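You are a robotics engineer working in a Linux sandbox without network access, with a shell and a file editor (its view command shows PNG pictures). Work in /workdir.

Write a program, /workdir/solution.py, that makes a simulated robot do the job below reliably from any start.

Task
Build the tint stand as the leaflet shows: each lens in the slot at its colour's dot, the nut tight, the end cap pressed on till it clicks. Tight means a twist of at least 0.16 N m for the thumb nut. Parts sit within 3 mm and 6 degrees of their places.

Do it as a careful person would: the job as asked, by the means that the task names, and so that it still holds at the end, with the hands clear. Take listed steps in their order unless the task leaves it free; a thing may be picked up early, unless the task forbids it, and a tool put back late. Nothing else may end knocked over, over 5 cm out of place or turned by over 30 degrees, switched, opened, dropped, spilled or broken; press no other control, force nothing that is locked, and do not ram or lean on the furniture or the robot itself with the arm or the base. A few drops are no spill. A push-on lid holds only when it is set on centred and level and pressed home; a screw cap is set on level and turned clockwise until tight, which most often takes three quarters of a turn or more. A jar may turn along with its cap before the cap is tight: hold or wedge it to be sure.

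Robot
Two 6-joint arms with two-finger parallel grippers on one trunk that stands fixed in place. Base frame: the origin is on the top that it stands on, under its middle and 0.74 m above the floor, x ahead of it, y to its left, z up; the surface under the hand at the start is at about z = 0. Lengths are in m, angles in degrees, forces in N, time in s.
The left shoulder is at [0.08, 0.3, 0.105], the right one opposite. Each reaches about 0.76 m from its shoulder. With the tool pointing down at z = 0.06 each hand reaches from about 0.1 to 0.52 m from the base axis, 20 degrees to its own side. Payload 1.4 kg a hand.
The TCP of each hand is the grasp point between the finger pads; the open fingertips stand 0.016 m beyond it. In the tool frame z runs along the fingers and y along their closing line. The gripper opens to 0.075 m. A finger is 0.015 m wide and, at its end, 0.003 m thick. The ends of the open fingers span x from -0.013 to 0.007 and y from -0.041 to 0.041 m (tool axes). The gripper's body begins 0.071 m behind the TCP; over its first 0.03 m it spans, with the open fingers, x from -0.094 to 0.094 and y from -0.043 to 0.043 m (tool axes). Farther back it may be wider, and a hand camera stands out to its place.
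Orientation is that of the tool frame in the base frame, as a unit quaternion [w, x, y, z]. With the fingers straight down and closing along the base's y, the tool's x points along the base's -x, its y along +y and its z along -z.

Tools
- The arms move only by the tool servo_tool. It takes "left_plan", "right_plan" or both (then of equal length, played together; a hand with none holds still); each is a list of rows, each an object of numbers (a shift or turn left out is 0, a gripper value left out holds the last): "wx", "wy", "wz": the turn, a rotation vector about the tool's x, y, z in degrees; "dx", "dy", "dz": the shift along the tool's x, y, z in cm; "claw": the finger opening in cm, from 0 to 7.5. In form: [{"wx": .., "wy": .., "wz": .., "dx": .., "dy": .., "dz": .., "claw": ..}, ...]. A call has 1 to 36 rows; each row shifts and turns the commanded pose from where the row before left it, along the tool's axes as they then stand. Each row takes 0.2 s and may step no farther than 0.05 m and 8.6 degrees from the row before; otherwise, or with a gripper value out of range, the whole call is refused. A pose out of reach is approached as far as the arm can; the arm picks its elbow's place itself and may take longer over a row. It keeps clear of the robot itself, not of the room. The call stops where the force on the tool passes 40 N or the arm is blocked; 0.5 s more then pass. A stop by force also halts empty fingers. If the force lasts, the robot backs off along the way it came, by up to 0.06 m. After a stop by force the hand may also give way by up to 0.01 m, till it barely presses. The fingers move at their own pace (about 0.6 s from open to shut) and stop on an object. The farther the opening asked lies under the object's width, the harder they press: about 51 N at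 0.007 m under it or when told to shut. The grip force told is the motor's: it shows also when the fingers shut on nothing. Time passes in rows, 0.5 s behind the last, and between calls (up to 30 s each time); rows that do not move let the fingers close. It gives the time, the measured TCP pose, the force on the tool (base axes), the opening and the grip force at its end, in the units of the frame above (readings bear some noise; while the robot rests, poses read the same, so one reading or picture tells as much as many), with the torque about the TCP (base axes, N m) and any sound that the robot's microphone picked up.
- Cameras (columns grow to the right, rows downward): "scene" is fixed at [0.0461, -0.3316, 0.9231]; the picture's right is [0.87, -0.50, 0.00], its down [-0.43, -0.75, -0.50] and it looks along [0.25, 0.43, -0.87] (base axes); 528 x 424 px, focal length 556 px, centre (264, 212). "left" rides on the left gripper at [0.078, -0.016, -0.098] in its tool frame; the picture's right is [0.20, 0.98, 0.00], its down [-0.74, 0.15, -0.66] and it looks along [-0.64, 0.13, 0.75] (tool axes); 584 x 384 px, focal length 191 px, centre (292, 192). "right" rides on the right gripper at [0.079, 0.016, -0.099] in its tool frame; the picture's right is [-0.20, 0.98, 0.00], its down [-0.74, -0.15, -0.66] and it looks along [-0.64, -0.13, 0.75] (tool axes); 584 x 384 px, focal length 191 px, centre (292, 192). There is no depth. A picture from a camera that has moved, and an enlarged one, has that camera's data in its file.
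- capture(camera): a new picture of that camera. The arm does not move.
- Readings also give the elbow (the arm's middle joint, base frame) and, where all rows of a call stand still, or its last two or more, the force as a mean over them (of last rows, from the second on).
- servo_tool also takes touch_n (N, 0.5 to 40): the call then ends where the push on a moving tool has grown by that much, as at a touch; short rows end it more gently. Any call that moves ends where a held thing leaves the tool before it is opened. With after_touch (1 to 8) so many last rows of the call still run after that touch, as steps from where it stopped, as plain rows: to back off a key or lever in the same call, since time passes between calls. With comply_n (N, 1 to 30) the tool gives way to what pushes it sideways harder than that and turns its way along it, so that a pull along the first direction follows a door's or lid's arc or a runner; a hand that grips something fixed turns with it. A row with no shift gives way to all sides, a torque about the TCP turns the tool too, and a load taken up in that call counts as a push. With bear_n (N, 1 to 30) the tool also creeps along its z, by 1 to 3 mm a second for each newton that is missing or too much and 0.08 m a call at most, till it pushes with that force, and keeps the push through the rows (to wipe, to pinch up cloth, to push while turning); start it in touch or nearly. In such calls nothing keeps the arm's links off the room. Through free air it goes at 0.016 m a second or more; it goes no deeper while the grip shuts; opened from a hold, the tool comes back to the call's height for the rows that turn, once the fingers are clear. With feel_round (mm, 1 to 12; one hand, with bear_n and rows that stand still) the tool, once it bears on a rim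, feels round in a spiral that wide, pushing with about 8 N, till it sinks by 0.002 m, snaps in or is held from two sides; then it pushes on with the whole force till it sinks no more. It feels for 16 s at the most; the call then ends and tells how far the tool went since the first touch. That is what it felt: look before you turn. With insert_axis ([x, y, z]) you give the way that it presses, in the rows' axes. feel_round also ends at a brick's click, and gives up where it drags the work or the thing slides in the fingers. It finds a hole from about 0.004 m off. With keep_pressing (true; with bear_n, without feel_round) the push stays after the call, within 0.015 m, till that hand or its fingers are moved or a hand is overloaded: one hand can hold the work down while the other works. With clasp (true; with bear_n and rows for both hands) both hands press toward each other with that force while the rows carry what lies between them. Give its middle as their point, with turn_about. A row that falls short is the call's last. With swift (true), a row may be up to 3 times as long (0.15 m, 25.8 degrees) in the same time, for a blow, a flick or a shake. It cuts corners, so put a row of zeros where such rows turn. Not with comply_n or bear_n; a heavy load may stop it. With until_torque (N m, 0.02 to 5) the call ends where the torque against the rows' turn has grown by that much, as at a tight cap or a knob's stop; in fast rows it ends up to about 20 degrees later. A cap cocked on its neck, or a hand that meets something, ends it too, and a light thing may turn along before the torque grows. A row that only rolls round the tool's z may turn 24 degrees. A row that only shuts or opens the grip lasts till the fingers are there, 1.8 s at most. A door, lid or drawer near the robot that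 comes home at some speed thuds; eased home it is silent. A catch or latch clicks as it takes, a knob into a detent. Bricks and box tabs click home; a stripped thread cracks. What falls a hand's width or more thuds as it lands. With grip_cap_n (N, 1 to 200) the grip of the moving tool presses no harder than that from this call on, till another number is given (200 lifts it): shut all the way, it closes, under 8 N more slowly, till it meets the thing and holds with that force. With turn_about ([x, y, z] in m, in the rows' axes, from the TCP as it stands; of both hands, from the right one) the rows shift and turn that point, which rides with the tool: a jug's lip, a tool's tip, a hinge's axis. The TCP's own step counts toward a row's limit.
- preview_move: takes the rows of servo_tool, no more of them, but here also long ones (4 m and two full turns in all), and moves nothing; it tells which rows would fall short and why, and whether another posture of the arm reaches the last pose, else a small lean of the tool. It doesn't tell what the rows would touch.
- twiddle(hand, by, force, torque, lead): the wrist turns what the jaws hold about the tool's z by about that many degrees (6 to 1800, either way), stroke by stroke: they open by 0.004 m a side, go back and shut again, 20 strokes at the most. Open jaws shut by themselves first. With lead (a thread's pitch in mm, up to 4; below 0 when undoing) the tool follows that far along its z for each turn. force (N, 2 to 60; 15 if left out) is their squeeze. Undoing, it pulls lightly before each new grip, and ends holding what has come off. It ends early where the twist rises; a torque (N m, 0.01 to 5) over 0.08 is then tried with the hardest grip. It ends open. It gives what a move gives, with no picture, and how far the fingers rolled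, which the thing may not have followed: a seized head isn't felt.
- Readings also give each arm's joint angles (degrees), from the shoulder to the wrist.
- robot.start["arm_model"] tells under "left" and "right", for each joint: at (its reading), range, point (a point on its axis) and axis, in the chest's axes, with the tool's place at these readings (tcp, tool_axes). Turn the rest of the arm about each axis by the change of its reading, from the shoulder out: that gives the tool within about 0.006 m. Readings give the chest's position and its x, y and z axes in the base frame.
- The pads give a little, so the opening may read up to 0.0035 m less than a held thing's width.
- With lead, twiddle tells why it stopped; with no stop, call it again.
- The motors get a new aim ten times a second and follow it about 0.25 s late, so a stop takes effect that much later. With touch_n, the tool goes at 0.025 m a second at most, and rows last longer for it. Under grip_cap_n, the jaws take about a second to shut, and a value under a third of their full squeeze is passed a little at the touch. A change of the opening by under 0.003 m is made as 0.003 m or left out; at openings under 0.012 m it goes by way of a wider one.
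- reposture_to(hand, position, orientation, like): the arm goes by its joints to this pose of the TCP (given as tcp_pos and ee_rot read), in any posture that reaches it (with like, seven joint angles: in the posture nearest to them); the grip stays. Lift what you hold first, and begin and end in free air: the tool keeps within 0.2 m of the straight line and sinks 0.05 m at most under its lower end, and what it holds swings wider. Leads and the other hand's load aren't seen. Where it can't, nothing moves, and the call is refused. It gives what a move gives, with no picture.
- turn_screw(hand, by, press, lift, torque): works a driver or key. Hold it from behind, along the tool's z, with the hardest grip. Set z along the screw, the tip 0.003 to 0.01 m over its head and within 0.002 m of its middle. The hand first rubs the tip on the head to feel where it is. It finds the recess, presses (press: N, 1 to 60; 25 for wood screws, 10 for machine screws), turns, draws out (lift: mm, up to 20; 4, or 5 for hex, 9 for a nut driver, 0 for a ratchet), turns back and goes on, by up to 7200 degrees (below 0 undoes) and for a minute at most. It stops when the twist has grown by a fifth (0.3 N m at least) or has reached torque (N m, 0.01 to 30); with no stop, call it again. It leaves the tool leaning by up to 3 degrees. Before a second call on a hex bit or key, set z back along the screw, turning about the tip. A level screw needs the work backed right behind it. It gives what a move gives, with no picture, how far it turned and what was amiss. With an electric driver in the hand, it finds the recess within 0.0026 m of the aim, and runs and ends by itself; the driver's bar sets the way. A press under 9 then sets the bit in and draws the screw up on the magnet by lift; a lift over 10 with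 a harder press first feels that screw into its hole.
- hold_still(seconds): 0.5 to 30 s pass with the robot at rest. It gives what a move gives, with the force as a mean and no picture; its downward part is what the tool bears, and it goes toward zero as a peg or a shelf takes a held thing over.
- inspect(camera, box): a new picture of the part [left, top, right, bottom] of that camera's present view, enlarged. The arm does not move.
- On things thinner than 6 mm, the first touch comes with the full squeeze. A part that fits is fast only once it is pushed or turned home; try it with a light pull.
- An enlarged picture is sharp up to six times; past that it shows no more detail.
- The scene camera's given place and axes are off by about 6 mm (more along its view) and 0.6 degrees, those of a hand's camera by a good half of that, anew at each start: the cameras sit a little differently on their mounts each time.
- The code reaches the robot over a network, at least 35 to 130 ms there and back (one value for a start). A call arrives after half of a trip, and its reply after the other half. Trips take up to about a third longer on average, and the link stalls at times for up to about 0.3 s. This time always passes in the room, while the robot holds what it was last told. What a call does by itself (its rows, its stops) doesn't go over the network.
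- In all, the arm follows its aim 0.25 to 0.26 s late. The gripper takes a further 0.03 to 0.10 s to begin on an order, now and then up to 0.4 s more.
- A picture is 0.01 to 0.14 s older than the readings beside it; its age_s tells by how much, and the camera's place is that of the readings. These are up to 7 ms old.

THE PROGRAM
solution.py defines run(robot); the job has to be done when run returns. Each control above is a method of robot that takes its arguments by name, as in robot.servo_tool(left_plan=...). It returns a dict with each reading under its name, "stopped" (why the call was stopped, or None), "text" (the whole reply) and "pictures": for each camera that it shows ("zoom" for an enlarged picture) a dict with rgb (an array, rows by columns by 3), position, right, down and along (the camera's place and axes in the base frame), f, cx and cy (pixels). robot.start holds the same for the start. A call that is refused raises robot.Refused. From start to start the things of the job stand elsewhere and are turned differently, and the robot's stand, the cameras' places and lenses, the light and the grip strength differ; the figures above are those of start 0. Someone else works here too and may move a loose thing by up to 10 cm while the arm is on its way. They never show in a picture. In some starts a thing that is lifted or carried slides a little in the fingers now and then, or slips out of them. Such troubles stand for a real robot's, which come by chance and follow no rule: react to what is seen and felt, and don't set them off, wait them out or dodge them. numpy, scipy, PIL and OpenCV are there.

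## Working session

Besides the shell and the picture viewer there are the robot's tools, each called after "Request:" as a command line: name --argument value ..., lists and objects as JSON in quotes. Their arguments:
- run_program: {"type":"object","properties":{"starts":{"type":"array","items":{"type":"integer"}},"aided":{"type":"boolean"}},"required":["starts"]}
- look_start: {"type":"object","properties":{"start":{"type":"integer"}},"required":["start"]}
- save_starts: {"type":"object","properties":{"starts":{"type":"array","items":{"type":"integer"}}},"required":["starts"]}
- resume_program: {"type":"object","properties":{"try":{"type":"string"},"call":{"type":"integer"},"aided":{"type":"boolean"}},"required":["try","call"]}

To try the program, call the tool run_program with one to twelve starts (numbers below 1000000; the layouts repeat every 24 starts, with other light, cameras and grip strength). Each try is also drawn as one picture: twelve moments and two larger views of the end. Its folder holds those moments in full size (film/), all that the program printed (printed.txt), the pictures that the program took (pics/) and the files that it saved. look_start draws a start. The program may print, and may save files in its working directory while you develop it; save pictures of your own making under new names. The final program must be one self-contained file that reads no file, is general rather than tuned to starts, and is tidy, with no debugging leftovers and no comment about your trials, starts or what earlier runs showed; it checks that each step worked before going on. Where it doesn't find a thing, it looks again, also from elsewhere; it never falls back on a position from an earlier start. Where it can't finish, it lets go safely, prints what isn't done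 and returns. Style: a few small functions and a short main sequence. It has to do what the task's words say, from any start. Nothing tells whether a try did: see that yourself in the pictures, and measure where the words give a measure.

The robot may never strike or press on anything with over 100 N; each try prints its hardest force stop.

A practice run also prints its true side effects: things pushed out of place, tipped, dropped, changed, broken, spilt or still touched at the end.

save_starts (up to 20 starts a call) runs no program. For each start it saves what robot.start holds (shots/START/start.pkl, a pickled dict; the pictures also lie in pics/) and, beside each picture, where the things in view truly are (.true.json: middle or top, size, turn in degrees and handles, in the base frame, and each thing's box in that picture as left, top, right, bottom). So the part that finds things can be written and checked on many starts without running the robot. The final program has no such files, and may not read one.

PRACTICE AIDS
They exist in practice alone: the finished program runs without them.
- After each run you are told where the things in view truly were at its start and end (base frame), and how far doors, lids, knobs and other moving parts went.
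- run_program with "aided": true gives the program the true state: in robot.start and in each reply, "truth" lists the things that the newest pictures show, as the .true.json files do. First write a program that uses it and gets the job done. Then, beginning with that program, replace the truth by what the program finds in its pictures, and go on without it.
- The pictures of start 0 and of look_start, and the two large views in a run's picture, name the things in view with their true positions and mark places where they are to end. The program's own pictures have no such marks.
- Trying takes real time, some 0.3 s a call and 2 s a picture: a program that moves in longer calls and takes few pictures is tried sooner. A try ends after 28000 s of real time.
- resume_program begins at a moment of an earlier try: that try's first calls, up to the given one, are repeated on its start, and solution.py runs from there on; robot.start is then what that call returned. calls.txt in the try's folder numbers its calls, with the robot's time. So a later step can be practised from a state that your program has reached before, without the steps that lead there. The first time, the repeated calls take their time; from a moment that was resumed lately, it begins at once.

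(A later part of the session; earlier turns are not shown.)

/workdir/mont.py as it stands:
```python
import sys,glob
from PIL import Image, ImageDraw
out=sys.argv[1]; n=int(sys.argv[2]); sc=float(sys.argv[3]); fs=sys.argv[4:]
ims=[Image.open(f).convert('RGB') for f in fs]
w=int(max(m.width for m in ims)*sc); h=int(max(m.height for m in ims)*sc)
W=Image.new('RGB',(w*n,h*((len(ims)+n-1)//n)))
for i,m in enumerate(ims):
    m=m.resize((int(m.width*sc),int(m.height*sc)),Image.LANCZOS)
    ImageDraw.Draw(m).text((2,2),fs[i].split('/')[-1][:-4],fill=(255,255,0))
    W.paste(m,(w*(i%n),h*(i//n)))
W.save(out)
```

Request:
run_program --starts '[0,1,2,3,4,5,6,7,8,9,10,11]'

```text
start 0: the program ran to its end; ended at 60 s after 92 calls; force stops 0; side effects: none; picture: runs/031_start0/film.png
truly, at the start (base frame, m): spindle base middle [0.302, 0.169, 0.1], turned 143.0 degrees; foot collar middle [0.24, 0.038, 0.007], turned -78.0 degrees; sample lens middle [0.488, -0.188, 0.031], turned -88.0 degrees; sample lens middle [0.423, 0.321, 0.031], turned -65.0 degrees; sample lens middle [0.439, -0.131, 0.031], turned -88.0 degrees; sample lens middle [0.442, 0.394, 0.031], turned -65.0 degrees; sample lens middle [0.485, -0.072, 0.031], turned -88.0 degrees; sample lens middle [0.374, 0.427, 0.031], turned -65.0 degrees; sample lens middle [0.44, -0.189, 0.031], turned -88.0 degrees; sample lens middle [0.418, 0.447, 0.031], turned -65.0 degrees; large tier middle [0.157, 0.471, 0.015], turned 115.0 degrees; sample lens middle [0.437, -0.073, 0.031], turned -88.0 degrees; sample lens middle [0.398, 0.374, 0.031], turned -65.0 degrees; sample lens middle [0.466, 0.341, 0.031], turned -65.0 degrees; sample lens middle [0.487, -0.13, 0.031], turned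 -88.0 degrees; small tier middle [0.119, 0.084, 0.015], turned 65.0 degrees
truly, at the end (base frame, m): spindle base middle [0.302, 0.169, 0.1], turned 143.0 degrees; foot collar middle [0.24, 0.038, 0.007], turned -78.0 degrees; sample lens middle [0.488, -0.188, 0.031], turned -88.0 degrees; sample lens middle [0.423, 0.321, 0.031], turned -65.0 degrees; sample lens middle [0.439, -0.131, 0.031], turned -88.0 degrees; sample lens middle [0.442, 0.394, 0.031], turned -65.0 degrees; sample lens middle [0.485, -0.072, 0.031], turned -88.0 degrees; sample lens middle [0.374, 0.427, 0.031], turned -65.0 degrees; sample lens middle [0.44, -0.189, 0.031], turned -88.0 degrees; sample lens middle [0.418, 0.447, 0.031], turned -65.0 degrees; large tier middle [0.157, 0.471, 0.015], turned 115.0 degrees; sample lens middle [0.437, -0.073, 0.031], turned -88.0 degrees; sample lens middle [0.398, 0.374, 0.031], turned -65.0 degrees; sample lens middle [0.466, 0.341, 0.031], turned -65.0 degrees; sample lens middle [0.487, -0.13, 0.031], turned -88.0 degrees; small tier middle [0.119, 0.084, 0.015], turned 65.0 degrees

start 1: the program ran to its end; ended at 59 s after 92 calls; force stops 0; side effects: none; picture: runs/031_start1/film.png
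truly, at the start (base frame, m): spindle base middle [0.35, -0.125, 0.1], turned 56.0 degrees; foot collar middle [0.366, 0.015, 0.007], turned -4.0 degrees; sample lens middle [0.468, -0.404, 0.031], turned -113.0 degrees; sample lens middle [0.44, 0.039, 0.031], turned -86.0 degrees; sample lens middle [0.446, -0.332, 0.031], turned -113.0 degrees; sample lens middle [0.484, 0.1, 0.031], turned -86.0 degrees; sample lens middle [0.512, -0.297, 0.031], turned -113.0 degrees; sample lens middle [0.432, 0.154, 0.031], turned -86.0 degrees; sample lens middle [0.423, -0.386, 0.031], turned -113.0 degrees; sample lens middle [0.48, 0.158, 0.031], turned -86.0 degrees; large tier middle [0.249, 0.206, 0.015], turned -17.0 degrees; sample lens middle [0.468, -0.279, 0.031], turned -113.0 degrees; sample lens middle [0.436, 0.096, 0.031], turned -86.0 degrees; sample lens middle [0.488, 0.042, 0.031], turned -86.0 degrees; sample lens middle [0.49, -0.351, 0.031], turned -113.0 degrees; small tier middle [0.18, -0.348, 0.015], turned 78.0 degrees
truly, at the end (base frame, m): spindle base middle [0.35, -0.125, 0.1], turned 56.0 degrees; foot collar middle [0.366, 0.015, 0.007], turned -4.0 degrees; sample lens middle [0.468, -0.404, 0.031], turned -113.0 degrees; sample lens middle [0.44, 0.039, 0.031], turned -86.0 degrees; sample lens middle [0.446, -0.332, 0.031], turned -113.0 degrees; sample lens middle [0.484, 0.1, 0.031], turned -86.0 degrees; sample lens middle [0.512, -0.297, 0.031], turned -113.0 degrees; sample lens middle [0.432, 0.154, 0.031], turned -86.0 degrees; sample lens middle [0.423, -0.386, 0.031], turned -113.0 degrees; sample lens middle [0.48, 0.158, 0.031], turned -86.0 degrees; large tier middle [0.249, 0.206, 0.015], turned -17.0 degrees; sample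 lens middle [0.468, -0.279, 0.031], turned -113.0 degrees; sample lens middle [0.436, 0.096, 0.031], turned -86.0 degrees; sample lens middle [0.488, 0.042, 0.031], turned -86.0 degrees; sample lens middle [0.49, -0.351, 0.031], turned -113.0 degrees; small tier middle [0.18, -0.348, 0.015], turned 78.0 degrees

start 2: the program ran to its end; ended at 64 s after 92 calls; force stops 0; side effects: none; picture: runs/031_start2/film.png
truly, at the start (base frame, m): spindle base middle [0.177, 0.187, 0.1], turned 80.0 degrees; foot collar middle [0.232, 0.07, 0.007], turned -55.0 degrees; sample lens middle [0.498, -0.137, 0.031], turned -92.0 degrees; sample lens middle [0.4, 0.396, 0.031], turned -94.0 degrees; sample lens middle [0.452, -0.077, 0.031], turned -92.0 degrees; sample lens middle [0.452, 0.45, 0.031], turned -94.0 degrees; sample lens middle [0.503, -0.021, 0.031], turned -92.0 degrees; sample lens middle [0.408, 0.511, 0.031], turned -94.0 degrees; sample lens middle [0.45, -0.135, 0.031], turned -92.0 degrees; sample lens middle [0.456, 0.508, 0.031], turned -94.0 degrees; large tier middle [0.283, 0.43, 0.015], turned 94.0 degrees; sample lens middle [0.455, -0.019, 0.031], turned -92.0 degrees; sample lens middle [0.404, 0.453, 0.031], turned -94.0 degrees; sample lens middle [0.448, 0.392, 0.031], turned -94.0 degrees; sample lens middle [0.5, -0.079, 0.031], turned -92.0 degrees; small tier middle [0.43, 0.147, 0.015], turned -129.0 degrees
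truly, at the end (base frame, m): spindle base middle [0.177, 0.187, 0.1], turned 80.0 degrees; sample lens middle [0.498, -0.137, 0.031], turned -92.0 degrees; sample lens middle [0.4, 0.396, 0.031], turned -94.0 degrees; sample lens middle [0.452, -0.077, 0.031], turned -92.0 degrees; sample lens middle [0.452, 0.45, 0.031], turned -94.0 degrees; sample lens middle [0.503, -0.021, 0.031], turned -92.0 degrees; sample lens middle [0.408, 0.511, 0.031], turned -94.0 degrees; sample lens middle [0.45, -0.135, 0.031], turned -92.0 degrees; sample lens middle [0.456, 0.508, 0.031], turned -94.0 degrees; large tier middle [0.283, 0.43, 0.015], turned 94.0 degrees; sample lens middle [0.455, -0.019, 0.031], turned -92.0 degrees; sample lens middle [0.404, 0.453, 0.031], turned -94.0 degrees; sample lens middle [0.448, 0.392, 0.031], turned -94.0 degrees; small tier middle [0.43, 0.147, 0.015], turned -129.0 degrees; tier spacer middle [0.289, -0.286, 0.014], turned -15.0 degrees; name drum middle [0.562, 0.453, 0.013], turned -14.0 degrees

start 3: the program ran to its end; ended at 63 s after 92 calls; force stops 0; side effects: none; picture: runs/031_start3/film.png
truly, at the start (base frame, m): spindle base middle [0.295, -0.071, 0.1], turned -3.0 degrees; foot collar middle [0.319, -0.29, 0.007], turned -61.0 degrees; sample lens middle [0.548, -0.361, 0.031], turned -77.0 degrees; sample lens middle [0.413, 0.236, 0.031], turned -91.0 degrees; sample lens middle [0.488, -0.316, 0.031], turned -77.0 degrees; sample lens middle [0.463, 0.293, 0.031], turned -91.0 degrees; sample lens middle [0.521, -0.248, 0.031], turned -77.0 degrees; sample lens middle [0.416, 0.352, 0.031], turned -91.0 degrees; sample lens middle [0.501, -0.372, 0.031], turned -77.0 degrees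; sample lens middle [0.464, 0.351, 0.031], turned -91.0 degrees; large tier middle [0.259, 0.164, 0.015], turned -15.0 degrees; sample lens middle [0.474, -0.259, 0.031], turned -77.0 degrees; sample lens middle [0.415, 0.294, 0.031], turned -91.0 degrees; sample lens middle [0.461, 0.235, 0.031], turned -91.0 degrees; sample lens middle [0.534, -0.304, 0.031], turned -77.0 degrees; small tier middle [0.184, -0.31, 0.015], turned 13.0 degrees
truly, at the end (base frame, m): spindle base middle [0.295, -0.071, 0.1], turned -3.0 degrees; foot collar middle [0.319, -0.29, 0.007], turned -61.0 degrees; sample lens middle [0.548, -0.361, 0.031], turned -77.0 degrees; sample lens middle [0.413, 0.236, 0.031], turned -91.0 degrees; sample lens middle [0.488, -0.316, 0.031], turned -77.0 degrees; sample lens middle [0.463, 0.293, 0.031], turned -91.0 degrees; sample lens middle [0.416, 0.352, 0.031], turned -91.0 degrees; sample lens middle [0.501, -0.372, 0.031], turned -77.0 degrees; sample lens middle [0.464, 0.351, 0.031], turned -91.0 degrees; large tier middle [0.259, 0.164, 0.015], turned -15.0 degrees; sample lens middle [0.474, -0.259, 0.031], turned -77.0 degrees; sample lens middle [0.415, 0.294, 0.031], turned -91.0 degrees; sample lens middle [0.461, 0.235, 0.031], turned -91.0 degrees; sample lens middle [0.534, -0.304, 0.031], turned -77.0 degrees; small tier middle [0.184, -0.31, 0.015], turned 13.0 degrees; tier spacer middle [0.153, 0.03, 0.014], turned -11.0 degrees

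start 4: the program ran to its end; ended at 64 s after 92 calls; force stops 0; side effects: none; picture: runs/031_start4/film.png
truly, at the start (base frame, m): spindle base middle [0.253, -0.028, 0.1], turned -26.0 degrees; foot collar middle [0.208, -0.376, 0.007], turned 92.0 degrees; sample lens middle [0.48, -0.341, 0.031], turned -93.0 degrees; sample lens middle [0.413, 0.153, 0.031], turned -101.0 degrees; sample lens middle [0.435, -0.281, 0.031], turned -93.0 degrees; sample lens middle [0.471, 0.2, 0.031], turned -101.0 degrees; sample lens middle [0.485, -0.225, 0.031], turned -93.0 degrees; sample lens middle [0.436, 0.266, 0.031], turned -101.0 degrees; sample lens middle [0.432, -0.339, 0.031], turned -93.0 degrees; sample lens middle [0.483, 0.257, 0.031], turned -101.0 degrees; large tier middle [0.234, 0.218, 0.015], turned -138.0 degrees; sample lens middle [0.437, -0.223, 0.031], turned -93.0 degrees; sample lens middle [0.424, 0.209, 0.031], turned -101.0 degrees; sample lens middle [0.46, 0.143, 0.031], turned -101.0 degrees; sample lens middle [0.483, -0.283, 0.031], turned -93.0 degrees; small tier middle [0.198, -0.206, 0.015], turned -34.0 degrees
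truly, at the end (base frame, m): spindle base middle [0.253, -0.028, 0.1], turned -26.0 degrees; foot collar middle [0.208, -0.376, 0.007], turned 92.0 degrees; sample lens middle [0.48, -0.341, 0.031], turned -93.0 degrees; sample lens middle [0.435, -0.281, 0.031], turned -93.0 degrees; sample lens middle [0.485, -0.225, 0.031], turned -93.0 degrees; sample lens middle [0.432, -0.339, 0.031], turned -93.0 degrees; large tier middle [0.234, 0.218, 0.015], turned -138.0 degrees; sample lens middle [0.437, -0.223, 0.031], turned -93.0 degrees; sample lens middle [0.483, -0.283, 0.031], turned -93.0 degrees; small tier middle [0.198, -0.206, 0.015], turned -34.0 degrees; tier spacer middle [0.539, -0.292, 0.014], turned 6.0 degrees; tier spacer middle [0.367, -0.169, 0.014], turned 97.0 degrees; thumb nut middle [0.366, -0.242, 0.008], turned -16.0 degrees; end cap middle [0.32, -0.405, 0.008], turned -139.0 degrees; sample holder middle [0.459, -0.282, 0.008], turned -93.0 degrees; sample holder middle [0.448, 0.205, 0.008], turned -101.0 degrees

start 5: the program ran to its end; ended at 62 s after 92 calls; force stops 0; side effects: none; picture: runs/031_start5/film.png
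truly, at the start (base frame, m): spindle base middle [0.285, -0.073, 0.1], turned 59.0 degrees; foot collar middle [0.477, -0.02, 0.007], turned 127.0 degrees; sample lens middle [0.517, -0.425, 0.031], turned -58.0 degrees; sample lens middle [0.443, 0.093, 0.031], turned -89.0 degrees; sample lens middle [0.446, -0.402, 0.031], turned -58.0 degrees; sample lens middle [0.489, 0.152, 0.031], turned -89.0 degrees; sample lens middle [0.456, -0.327, 0.031], turned -58.0 degrees; sample lens middle [0.44, 0.209, 0.031], turned -89.0 degrees; sample lens middle [0.477, -0.451, 0.031], turned -58.0 degrees; sample lens middle [0.488, 0.21, 0.031], turned -89.0 degrees; large tier middle [0.28, 0.214, 0.015], turned -112.0 degrees; sample lens middle [0.415, -0.353, 0.031], turned -58.0 degrees; sample lens middle [0.441, 0.151, 0.031], turned -89.0 degrees; sample lens middle [0.491, 0.094, 0.031], turned -89.0 degrees; sample lens middle [0.487, -0.376, 0.031], turned -58.0 degrees; small tier middle [0.192, -0.251, 0.015], turned 53.0 degrees
truly, at the end (base frame, m): spindle base middle [0.285, -0.073, 0.1], turned 59.0 degrees; foot collar middle [0.477, -0.02, 0.007], turned 127.0 degrees; sample lens middle [0.517, -0.425, 0.031], turned -58.0 degrees; sample lens middle [0.443, 0.093, 0.031], turned -89.0 degrees; sample lens middle [0.446, -0.402, 0.031], turned -58.0 degrees; sample lens middle [0.489, 0.152, 0.031], turned -89.0 degrees; sample lens middle [0.456, -0.327, 0.031], turned -58.0 degrees; sample lens middle [0.44, 0.209, 0.031], turned -89.0 degrees; sample lens middle [0.477, -0.451, 0.031], turned -58.0 degrees; sample lens middle [0.488, 0.21, 0.031], turned -89.0 degrees; large tier middle [0.28, 0.214, 0.015], turned -112.0 degrees; sample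 lens middle [0.415, -0.353, 0.031], turned -58.0 degrees; sample lens middle [0.441, 0.151, 0.031], turned -89.0 degrees; sample lens middle [0.491, 0.094, 0.031], turned -89.0 degrees; sample lens middle [0.487, -0.376, 0.031], turned -58.0 degrees; small tier middle [0.192, -0.251, 0.015], turned 53.0 degrees

start 6: the program ran to its end; ended at 60 s after 92 calls; force stops 0; side effects: none; picture: runs/031_start6/film.png
truly, at the start (base frame, m): spindle base middle [0.203, -0.056, 0.1], turned -89.0 degrees; sample lens middle [0.391, -0.305, 0.031], turned -72.0 degrees; sample lens middle [0.379, 0.175, 0.031], turned -89.0 degrees; sample lens middle [0.328, -0.265, 0.031], turned -72.0 degrees; sample lens middle [0.426, 0.233, 0.031], turned -89.0 degrees; sample lens middle [0.356, -0.195, 0.031], turned -72.0 degrees; sample lens middle [0.378, 0.291, 0.031], turned -89.0 degrees; sample lens middle [0.345, -0.32, 0.031], turned -72.0 degrees; sample lens middle [0.426, 0.291, 0.031], turned -89.0 degrees; large tier middle [0.226, 0.14, 0.015], turned 67.0 degrees; sample lens middle [0.31, -0.21, 0.031], turned -72.0 degrees; sample lens middle [0.378, 0.233, 0.031], turned -89.0 degrees; sample lens middle [0.427, 0.175, 0.031], turned -89.0 degrees; sample lens middle [0.373, -0.25, 0.031], turned -72.0 degrees; small tier middle [0.179, -0.222, 0.015], turned 14.0 degrees; tier spacer middle [0.186, -0.485, 0.014], turned -128.0 degrees
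truly, at the end (base frame, m): spindle base middle [0.203, -0.056, 0.1], turned -89.0 degrees; foot collar middle [0.129, -0.403, 0.007], turned 25.0 degrees; sample lens middle [0.391, -0.305, 0.031], turned -72.0 degrees; sample lens middle [0.328, -0.265, 0.031], turned -72.0 degrees; sample lens middle [0.356, -0.195, 0.031], turned -72.0 degrees; sample lens middle [0.345, -0.32, 0.031], turned -72.0 degrees; large tier middle [0.226, 0.14, 0.015], turned 67.0 degrees; sample lens middle [0.31, -0.21, 0.031], turned -72.0 degrees; sample lens middle [0.373, -0.25, 0.031], turned -72.0 degrees; small tier middle [0.179, -0.222, 0.015], turned 14.0 degrees; tier spacer middle [0.186, -0.485, 0.014], turned -128.0 degrees; tier spacer middle [0.271, -0.375, 0.014], turned -167.0 degrees; name drum middle [0.36, -0.038, 0.013], turned -149.0 degrees; thumb nut middle [0.199, -0.32, 0.008], turned -101.0 degrees; end cap middle [0.36, -0.402, 0.008], turned -127.0 degrees; sample holder middle [0.351, -0.257, 0.008], turned -72.0 degrees

start 7: the program ran to its end; ended at 59 s after 92 calls; force stops 0; side effects: none; picture: runs/031_start7/film.png
truly, at the start (base frame, m): spindle base middle [0.217, -0.013, 0.1], turned 15.0 degrees; foot collar middle [0.438, -0.128, 0.007], turned 34.0 degrees; sample lens middle [0.441, -0.381, 0.031], turned -105.0 degrees; sample lens middle [0.418, 0.197, 0.031], turned -101.0 degrees; sample lens middle [0.409, -0.312, 0.031], turned -105.0 degrees; sample lens middle [0.476, 0.245, 0.031], turned -101.0 degrees; sample lens middle [0.471, -0.269, 0.031], turned -105.0 degrees; sample lens middle [0.44, 0.311, 0.031], turned -101.0 degrees; sample lens middle [0.394, -0.368, 0.031], turned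 -105.0 degrees; sample lens middle [0.487, 0.302, 0.031], turned -101.0 degrees; large tier middle [0.264, 0.174, 0.015], turned 86.0 degrees; sample lens middle [0.424, -0.256, 0.031], turned -105.0 degrees; sample lens middle [0.429, 0.254, 0.031], turned -101.0 degrees; sample lens middle [0.465, 0.188, 0.031], turned -101.0 degrees; sample lens middle [0.456, -0.325, 0.031], turned -105.0 degrees; small tier middle [0.285, -0.171, 0.015], turned -102.0 degrees
truly, at the end (base frame, m): spindle base middle [0.217, -0.013, 0.1], turned 15.0 degrees; foot collar middle [0.438, -0.128, 0.007], turned 34.0 degrees; sample lens middle [0.441, -0.381, 0.031], turned -105.0 degrees; sample lens middle [0.409, -0.312, 0.031], turned -105.0 degrees; sample lens middle [0.471, -0.269, 0.031], turned -105.0 degrees; sample lens middle [0.394, -0.368, 0.031], turned -105.0 degrees; sample lens middle [0.487, 0.302, 0.031], turned -101.0 degrees; large tier middle [0.264, 0.174, 0.015], turned 86.0 degrees; sample lens middle [0.424, -0.256, 0.031], turned -105.0 degrees; sample lens middle [0.456, -0.325, 0.031], turned -105.0 degrees; small tier middle [0.285, -0.171, 0.015], turned -102.0 degrees; tier spacer middle [0.3, -0.439, 0.014], turned 176.0 degrees; tier spacer middle [0.218, -0.288, 0.014], turned 93.0 degrees; name drum middle [0.37, -0.046, 0.013], turned 0.0 degrees; thumb nut middle [0.168, -0.298, 0.008], turned 164.0 degrees; end cap middle [0.25, -0.33, 0.008], turned 36.0 degrees

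start 8: the program ran to its end; ended at 65 s after 92 calls; force stops 0; side effects: none; picture: runs/031_start8/film.png
truly, at the start (base frame, m): spindle base middle [0.317, 0.211, 0.1], turned -124.0 degrees; foot collar middle [0.444, 0.258, 0.007], turned -138.0 degrees; sample lens middle [0.528, -0.069, 0.031], turned -77.0 degrees; sample lens middle [0.335, 0.481, 0.031], turned -115.0 degrees; sample lens middle [0.467, -0.023, 0.031], turned -77.0 degrees; sample lens middle [0.402, 0.513, 0.031], turned -115.0 degrees; sample lens middle [0.501, 0.044, 0.031], turned -77.0 degrees; sample lens middle [0.383, 0.586, 0.031], turned -115.0 degrees; sample lens middle [0.481, -0.08, 0.031], turned -77.0 degrees; sample lens middle [0.427, 0.566, 0.031], turned -115.0 degrees; large tier middle [0.159, 0.534, 0.015], turned 165.0 degrees; sample lens middle [0.454, 0.033, 0.031], turned -77.0 degrees; sample lens middle [0.359, 0.533, 0.031], turned -115.0 degrees; sample lens middle [0.378, 0.461, 0.031], turned -115.0 degrees; sample lens middle [0.514, -0.012, 0.031], turned -77.0 degrees; small tier middle [0.255, -0.008, 0.015], turned 79.0 degrees
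truly, at the end (base frame, m): spindle base middle [0.317, 0.211, 0.1], turned -124.0 degrees; foot collar middle [0.444, 0.258, 0.007], turned -138.0 degrees; sample lens middle [0.528, -0.069, 0.031], turned -77.0 degrees; sample lens middle [0.335, 0.481, 0.031], turned -115.0 degrees; sample lens middle [0.467, -0.023, 0.031], turned -77.0 degrees; sample lens middle [0.402, 0.513, 0.031], turned -115.0 degrees; sample lens middle [0.501, 0.044, 0.031], turned -77.0 degrees; sample lens middle [0.383, 0.586, 0.031], turned -115.0 degrees; sample lens middle [0.481, -0.08, 0.031], turned -77.0 degrees; sample lens middle [0.427, 0.566, 0.031], turned -115.0 degrees; large tier middle [0.159, 0.534, 0.015], turned 165.0 degrees; sample lens middle [0.454, 0.033, 0.031], turned -77.0 degrees; sample lens middle [0.359, 0.533, 0.031], turned -115.0 degrees; sample lens middle [0.378, 0.461, 0.031], turned -115.0 degrees; sample lens middle [0.514, -0.012, 0.031], turned -77.0 degrees; small tier middle [0.255, -0.008, 0.015], turned 79.0 degrees

start 9: the program ran to its end; ended at 62 s after 92 calls; force stops 0; side effects: none; picture: runs/031_start9/film.png
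truly, at the start (base frame, m): spindle base middle [0.442, -0.181, 0.1], turned -167.0 degrees; foot collar middle [0.61, -0.396, 0.007], turned 126.0 degrees; sample lens middle [0.438, -0.439, 0.031], turned -89.0 degrees; sample lens middle [0.393, 0.162, 0.031], turned -90.0 degrees; sample lens middle [0.389, -0.382, 0.031], turned -89.0 degrees; sample lens middle [0.441, 0.221, 0.031], turned -90.0 degrees; sample lens middle [0.436, -0.323, 0.031], turned -89.0 degrees; sample lens middle [0.393, 0.278, 0.031], turned -90.0 degrees; sample lens middle [0.39, -0.44, 0.031], turned -89.0 degrees; sample lens middle [0.441, 0.279, 0.031], turned -90.0 degrees; large tier middle [0.252, 0.135, 0.015], turned -68.0 degrees; sample lens middle [0.388, -0.324, 0.031], turned -89.0 degrees; sample lens middle [0.393, 0.22, 0.031], turned -90.0 degrees; sample lens middle [0.441, 0.163, 0.031], turned -90.0 degrees; sample lens middle [0.437, -0.381, 0.031], turned -89.0 degrees; small tier middle [0.163, -0.091, 0.015], turned -62.0 degrees
truly, at the end (base frame, m): spindle base middle [0.442, -0.181, 0.1], turned -167.0 degrees; foot collar middle [0.61, -0.396, 0.007], turned 126.0 degrees; sample lens middle [0.438, -0.439, 0.031], turned -89.0 degrees; sample lens middle [0.393, 0.162, 0.031], turned -90.0 degrees; sample lens middle [0.389, -0.382, 0.031], turned -89.0 degrees; sample lens middle [0.441, 0.221, 0.031], turned -90.0 degrees; sample lens middle [0.436, -0.323, 0.031], turned -89.0 degrees; sample lens middle [0.393, 0.278, 0.031], turned -90.0 degrees; sample lens middle [0.39, -0.44, 0.031], turned -89.0 degrees; sample lens middle [0.441, 0.279, 0.031], turned -90.0 degrees; large tier middle [0.252, 0.135, 0.015], turned -68.0 degrees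; sample lens middle [0.388, -0.324, 0.031], turned -89.0 degrees; sample lens middle [0.393, 0.22, 0.031], turned -90.0 degrees; sample lens middle [0.441, 0.163, 0.031], turned -90.0 degrees; sample lens middle [0.437, -0.381, 0.031], turned -89.0 degrees; small tier middle [0.163, -0.091, 0.015], turned -62.0 degrees

start 10: the program ran to its end; ended at 64 s after 92 calls; force stops 0; side effects: none; picture: runs/031_start10/film.png
truly, at the start (base frame, m): spindle base middle [0.313, 0.17, 0.1], turned -77.0 degrees; foot collar middle [0.319, 0.042, 0.007], turned -128.0 degrees; sample lens middle [0.448, -0.183, 0.031], turned -93.0 degrees; sample lens middle [0.365, 0.336, 0.031], turned -92.0 degrees; sample lens middle [0.403, -0.123, 0.031], turned -93.0 degrees; sample lens middle [0.415, 0.393, 0.031], turned -92.0 degrees; sample lens middle [0.454, -0.067, 0.031], turned -93.0 degrees; sample lens middle [0.368, 0.452, 0.031], turned -92.0 degrees; sample lens middle [0.4, -0.181, 0.031], turned -93.0 degrees; sample lens middle [0.416, 0.451, 0.031], turned -92.0 degrees; large tier middle [0.142, 0.069, 0.015], turned 176.0 degrees; sample lens middle [0.406, -0.065, 0.031], turned -93.0 degrees; sample lens middle [0.367, 0.394, 0.031], turned -92.0 degrees; sample lens middle [0.413, 0.335, 0.031], turned -92.0 degrees; sample lens middle [0.451, -0.125, 0.031], turned -93.0 degrees; small tier middle [0.264, -0.104, 0.015], turned -137.0 degrees
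truly, at the end (base frame, m): spindle base middle [0.313, 0.17, 0.1], turned -77.0 degrees; foot collar middle [0.319, 0.042, 0.007], turned -128.0 degrees; sample lens middle [0.448, -0.183, 0.031], turned -93.0 degrees; sample lens middle [0.365, 0.336, 0.031], turned -92.0 degrees; sample lens middle [0.403, -0.123, 0.031], turned -93.0 degrees; sample lens middle [0.415, 0.393, 0.031], turned -92.0 degrees; sample lens middle [0.454, -0.067, 0.031], turned -93.0 degrees; sample lens middle [0.368, 0.452, 0.031], turned -92.0 degrees; sample lens middle [0.4, -0.181, 0.031], turned -93.0 degrees; sample lens middle [0.416, 0.451, 0.031], turned -92.0 degrees; large tier middle [0.142, 0.069, 0.015], turned 176.0 degrees; sample lens middle [0.406, -0.065, 0.031], turned -93.0 degrees; sample lens middle [0.367, 0.394, 0.031], turned -92.0 degrees; sample lens middle [0.451, -0.125, 0.031], turned -93.0 degrees; small tier middle [0.264, -0.104, 0.015], turned -137.0 degrees; tier spacer middle [0.095, -0.078, 0.014], turned 129.0 degrees

start 11: the program ran to its end; ended at 62 s after 92 calls; force stops 0; side effects: none; picture: runs/031_start11/film.png
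truly, at the start (base frame, m): spindle base middle [0.198, -0.064, 0.1], turned 13.0 degrees; foot collar middle [0.562, -0.278, 0.007], turned 144.0 degrees; sample lens middle [0.447, -0.359, 0.031], turned -90.0 degrees; sample lens middle [0.422, 0.254, 0.031], turned -103.0 degrees; sample lens middle [0.399, -0.301, 0.031], turned -90.0 degrees; sample lens middle [0.482, 0.299, 0.031], turned -103.0 degrees; sample lens middle [0.447, -0.243, 0.031], turned -90.0 degrees; sample lens middle [0.449, 0.367, 0.031], turned -103.0 degrees; sample lens middle [0.399, -0.359, 0.031], turned -90.0 degrees; sample lens middle [0.496, 0.356, 0.031], turned -103.0 degrees; large tier middle [0.216, 0.155, 0.015], turned -27.0 degrees; sample lens middle [0.399, -0.243, 0.031], turned -90.0 degrees; sample lens middle [0.436, 0.31, 0.031], turned -103.0 degrees; sample lens middle [0.469, 0.243, 0.031], turned -103.0 degrees; sample lens middle [0.447, -0.301, 0.031], turned -90.0 degrees; small tier middle [0.23, -0.33, 0.015], turned -124.0 degrees
truly, at the end (base frame, m): spindle base middle [0.198, -0.064, 0.1], turned 13.0 degrees; foot collar middle [0.562, -0.278, 0.007], turned 144.0 degrees; sample lens middle [0.447, -0.359, 0.031], turned -90.0 degrees; sample lens middle [0.422, 0.254, 0.031], turned -103.0 degrees; sample lens middle [0.399, -0.301, 0.031], turned -90.0 degrees; sample lens middle [0.482, 0.299, 0.031], turned -103.0 degrees; sample lens middle [0.447, -0.243, 0.031], turned -90.0 degrees; sample lens middle [0.449, 0.367, 0.031], turned -103.0 degrees; sample lens middle [0.399, -0.359, 0.031], turned -90.0 degrees; sample lens middle [0.496, 0.356, 0.031], turned -103.0 degrees; large tier middle [0.216, 0.155, 0.015], turned -27.0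 degrees; sample lens middle [0.399, -0.243, 0.031], turned -90.0 degrees; sample lens middle [0.436, 0.31, 0.031], turned -103.0 degrees; sample lens middle [0.469, 0.243, 0.031], turned -103.0 degrees; sample lens middle [0.447, -0.301, 0.031], turned -90.0 degrees; small tier middle [0.23, -0.33, 0.015], turned -124.0 degrees
```

```bash
cd /workdir; cat > dev/truth12.py <<'E'
# x,y,yaw of stand, large tier, small tier; collar xy
TRUE={0:[(.302,.169,143),(.157,.471,115),(.119,.084,65),(.24,.038)],1:[(.35,-.125,56),(.249,.206,-17),(.18,-.348,78),(.366,.015)],
2:[(.177,.187,80),(.283,.43,94),(.43,.147,-129),(.232,.07)],3:[(.295,-.071,-3),(.259,.164,-15),(.184,-.31,13),(.319,-.29)],
4:[(.253,-.028,-26),(.234,.218,-138),(.198,-.206,-34),(.208,-.376)],5:[(.285,-.073,59),(.28,.214,-112),(.192,-.251,53),(.477,-.02)],
6:[(.203,-.056,-89),(.226,.14,67),(.179,-.222,14),(.129,-.403)],7:[(.217,-.013,15),(.264,.174,86),(.285,-.171,-102),(.438,-.128)],
8:[(.317,.211,-124),(.159,.534,165),(.255,-.008,79),(.444,.258)],9:[(.442,-.181,-167),(.252,.135,-68),(.163,-.091,-62),(.61,-.396)],
10:[(.313,.17,-77),(.142,.069,176),(.264,-.104,-137),(.319,.042)],11:[(.198,-.064,13),(.216,.155,-27),(.23,-.33,-124),(.562,-.278)]}
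E
python - <<'E'
import pickle
S=pickle.load(open('runs/031_start0/survey.pkl','rb')); print(S[0]['keys']); print([(t['rgb'].shape,t['f'],t['cx'],t['cy']) for t in S[0]['tiles'][:5]])
print([round(pickle.load(open(f'runs/031_start{i}/survey.pkl','rb'))[k]['full']['f'],1) for i in range(12) for k in (0,3)])
E
python mont.py pics/m2.png 5 0.6 $(ls runs/019_start11/pics/*.png runs/029_start11/pics/*.png| grep -v 000_ | head -20)
```

```text
['stopped', 'text', 'taken', 'pictures']
[((384, 584, 3), 572.2, 875.9, 575.9), ((384, 584, 3), 572.3, 292.0, 576.0), ((384, 584, 3), 572.2, -291.9, 575.9), ((384, 584, 3), 572.2, 875.9, 192.0), ((384, 584, 3), 572.3, 292.0, 192.0)]
[190.8, 190.8, 190.8, 190.8, 190.8, 190.8, 190.8, 190.8, 190.8, 190.8, 190.8, 190.8, 190.8, 190.8, 190.8, 190.8, 190.8, 190.8, 190.8, 190.8, 190.8, 190.8, 190.8, 190.8]
```

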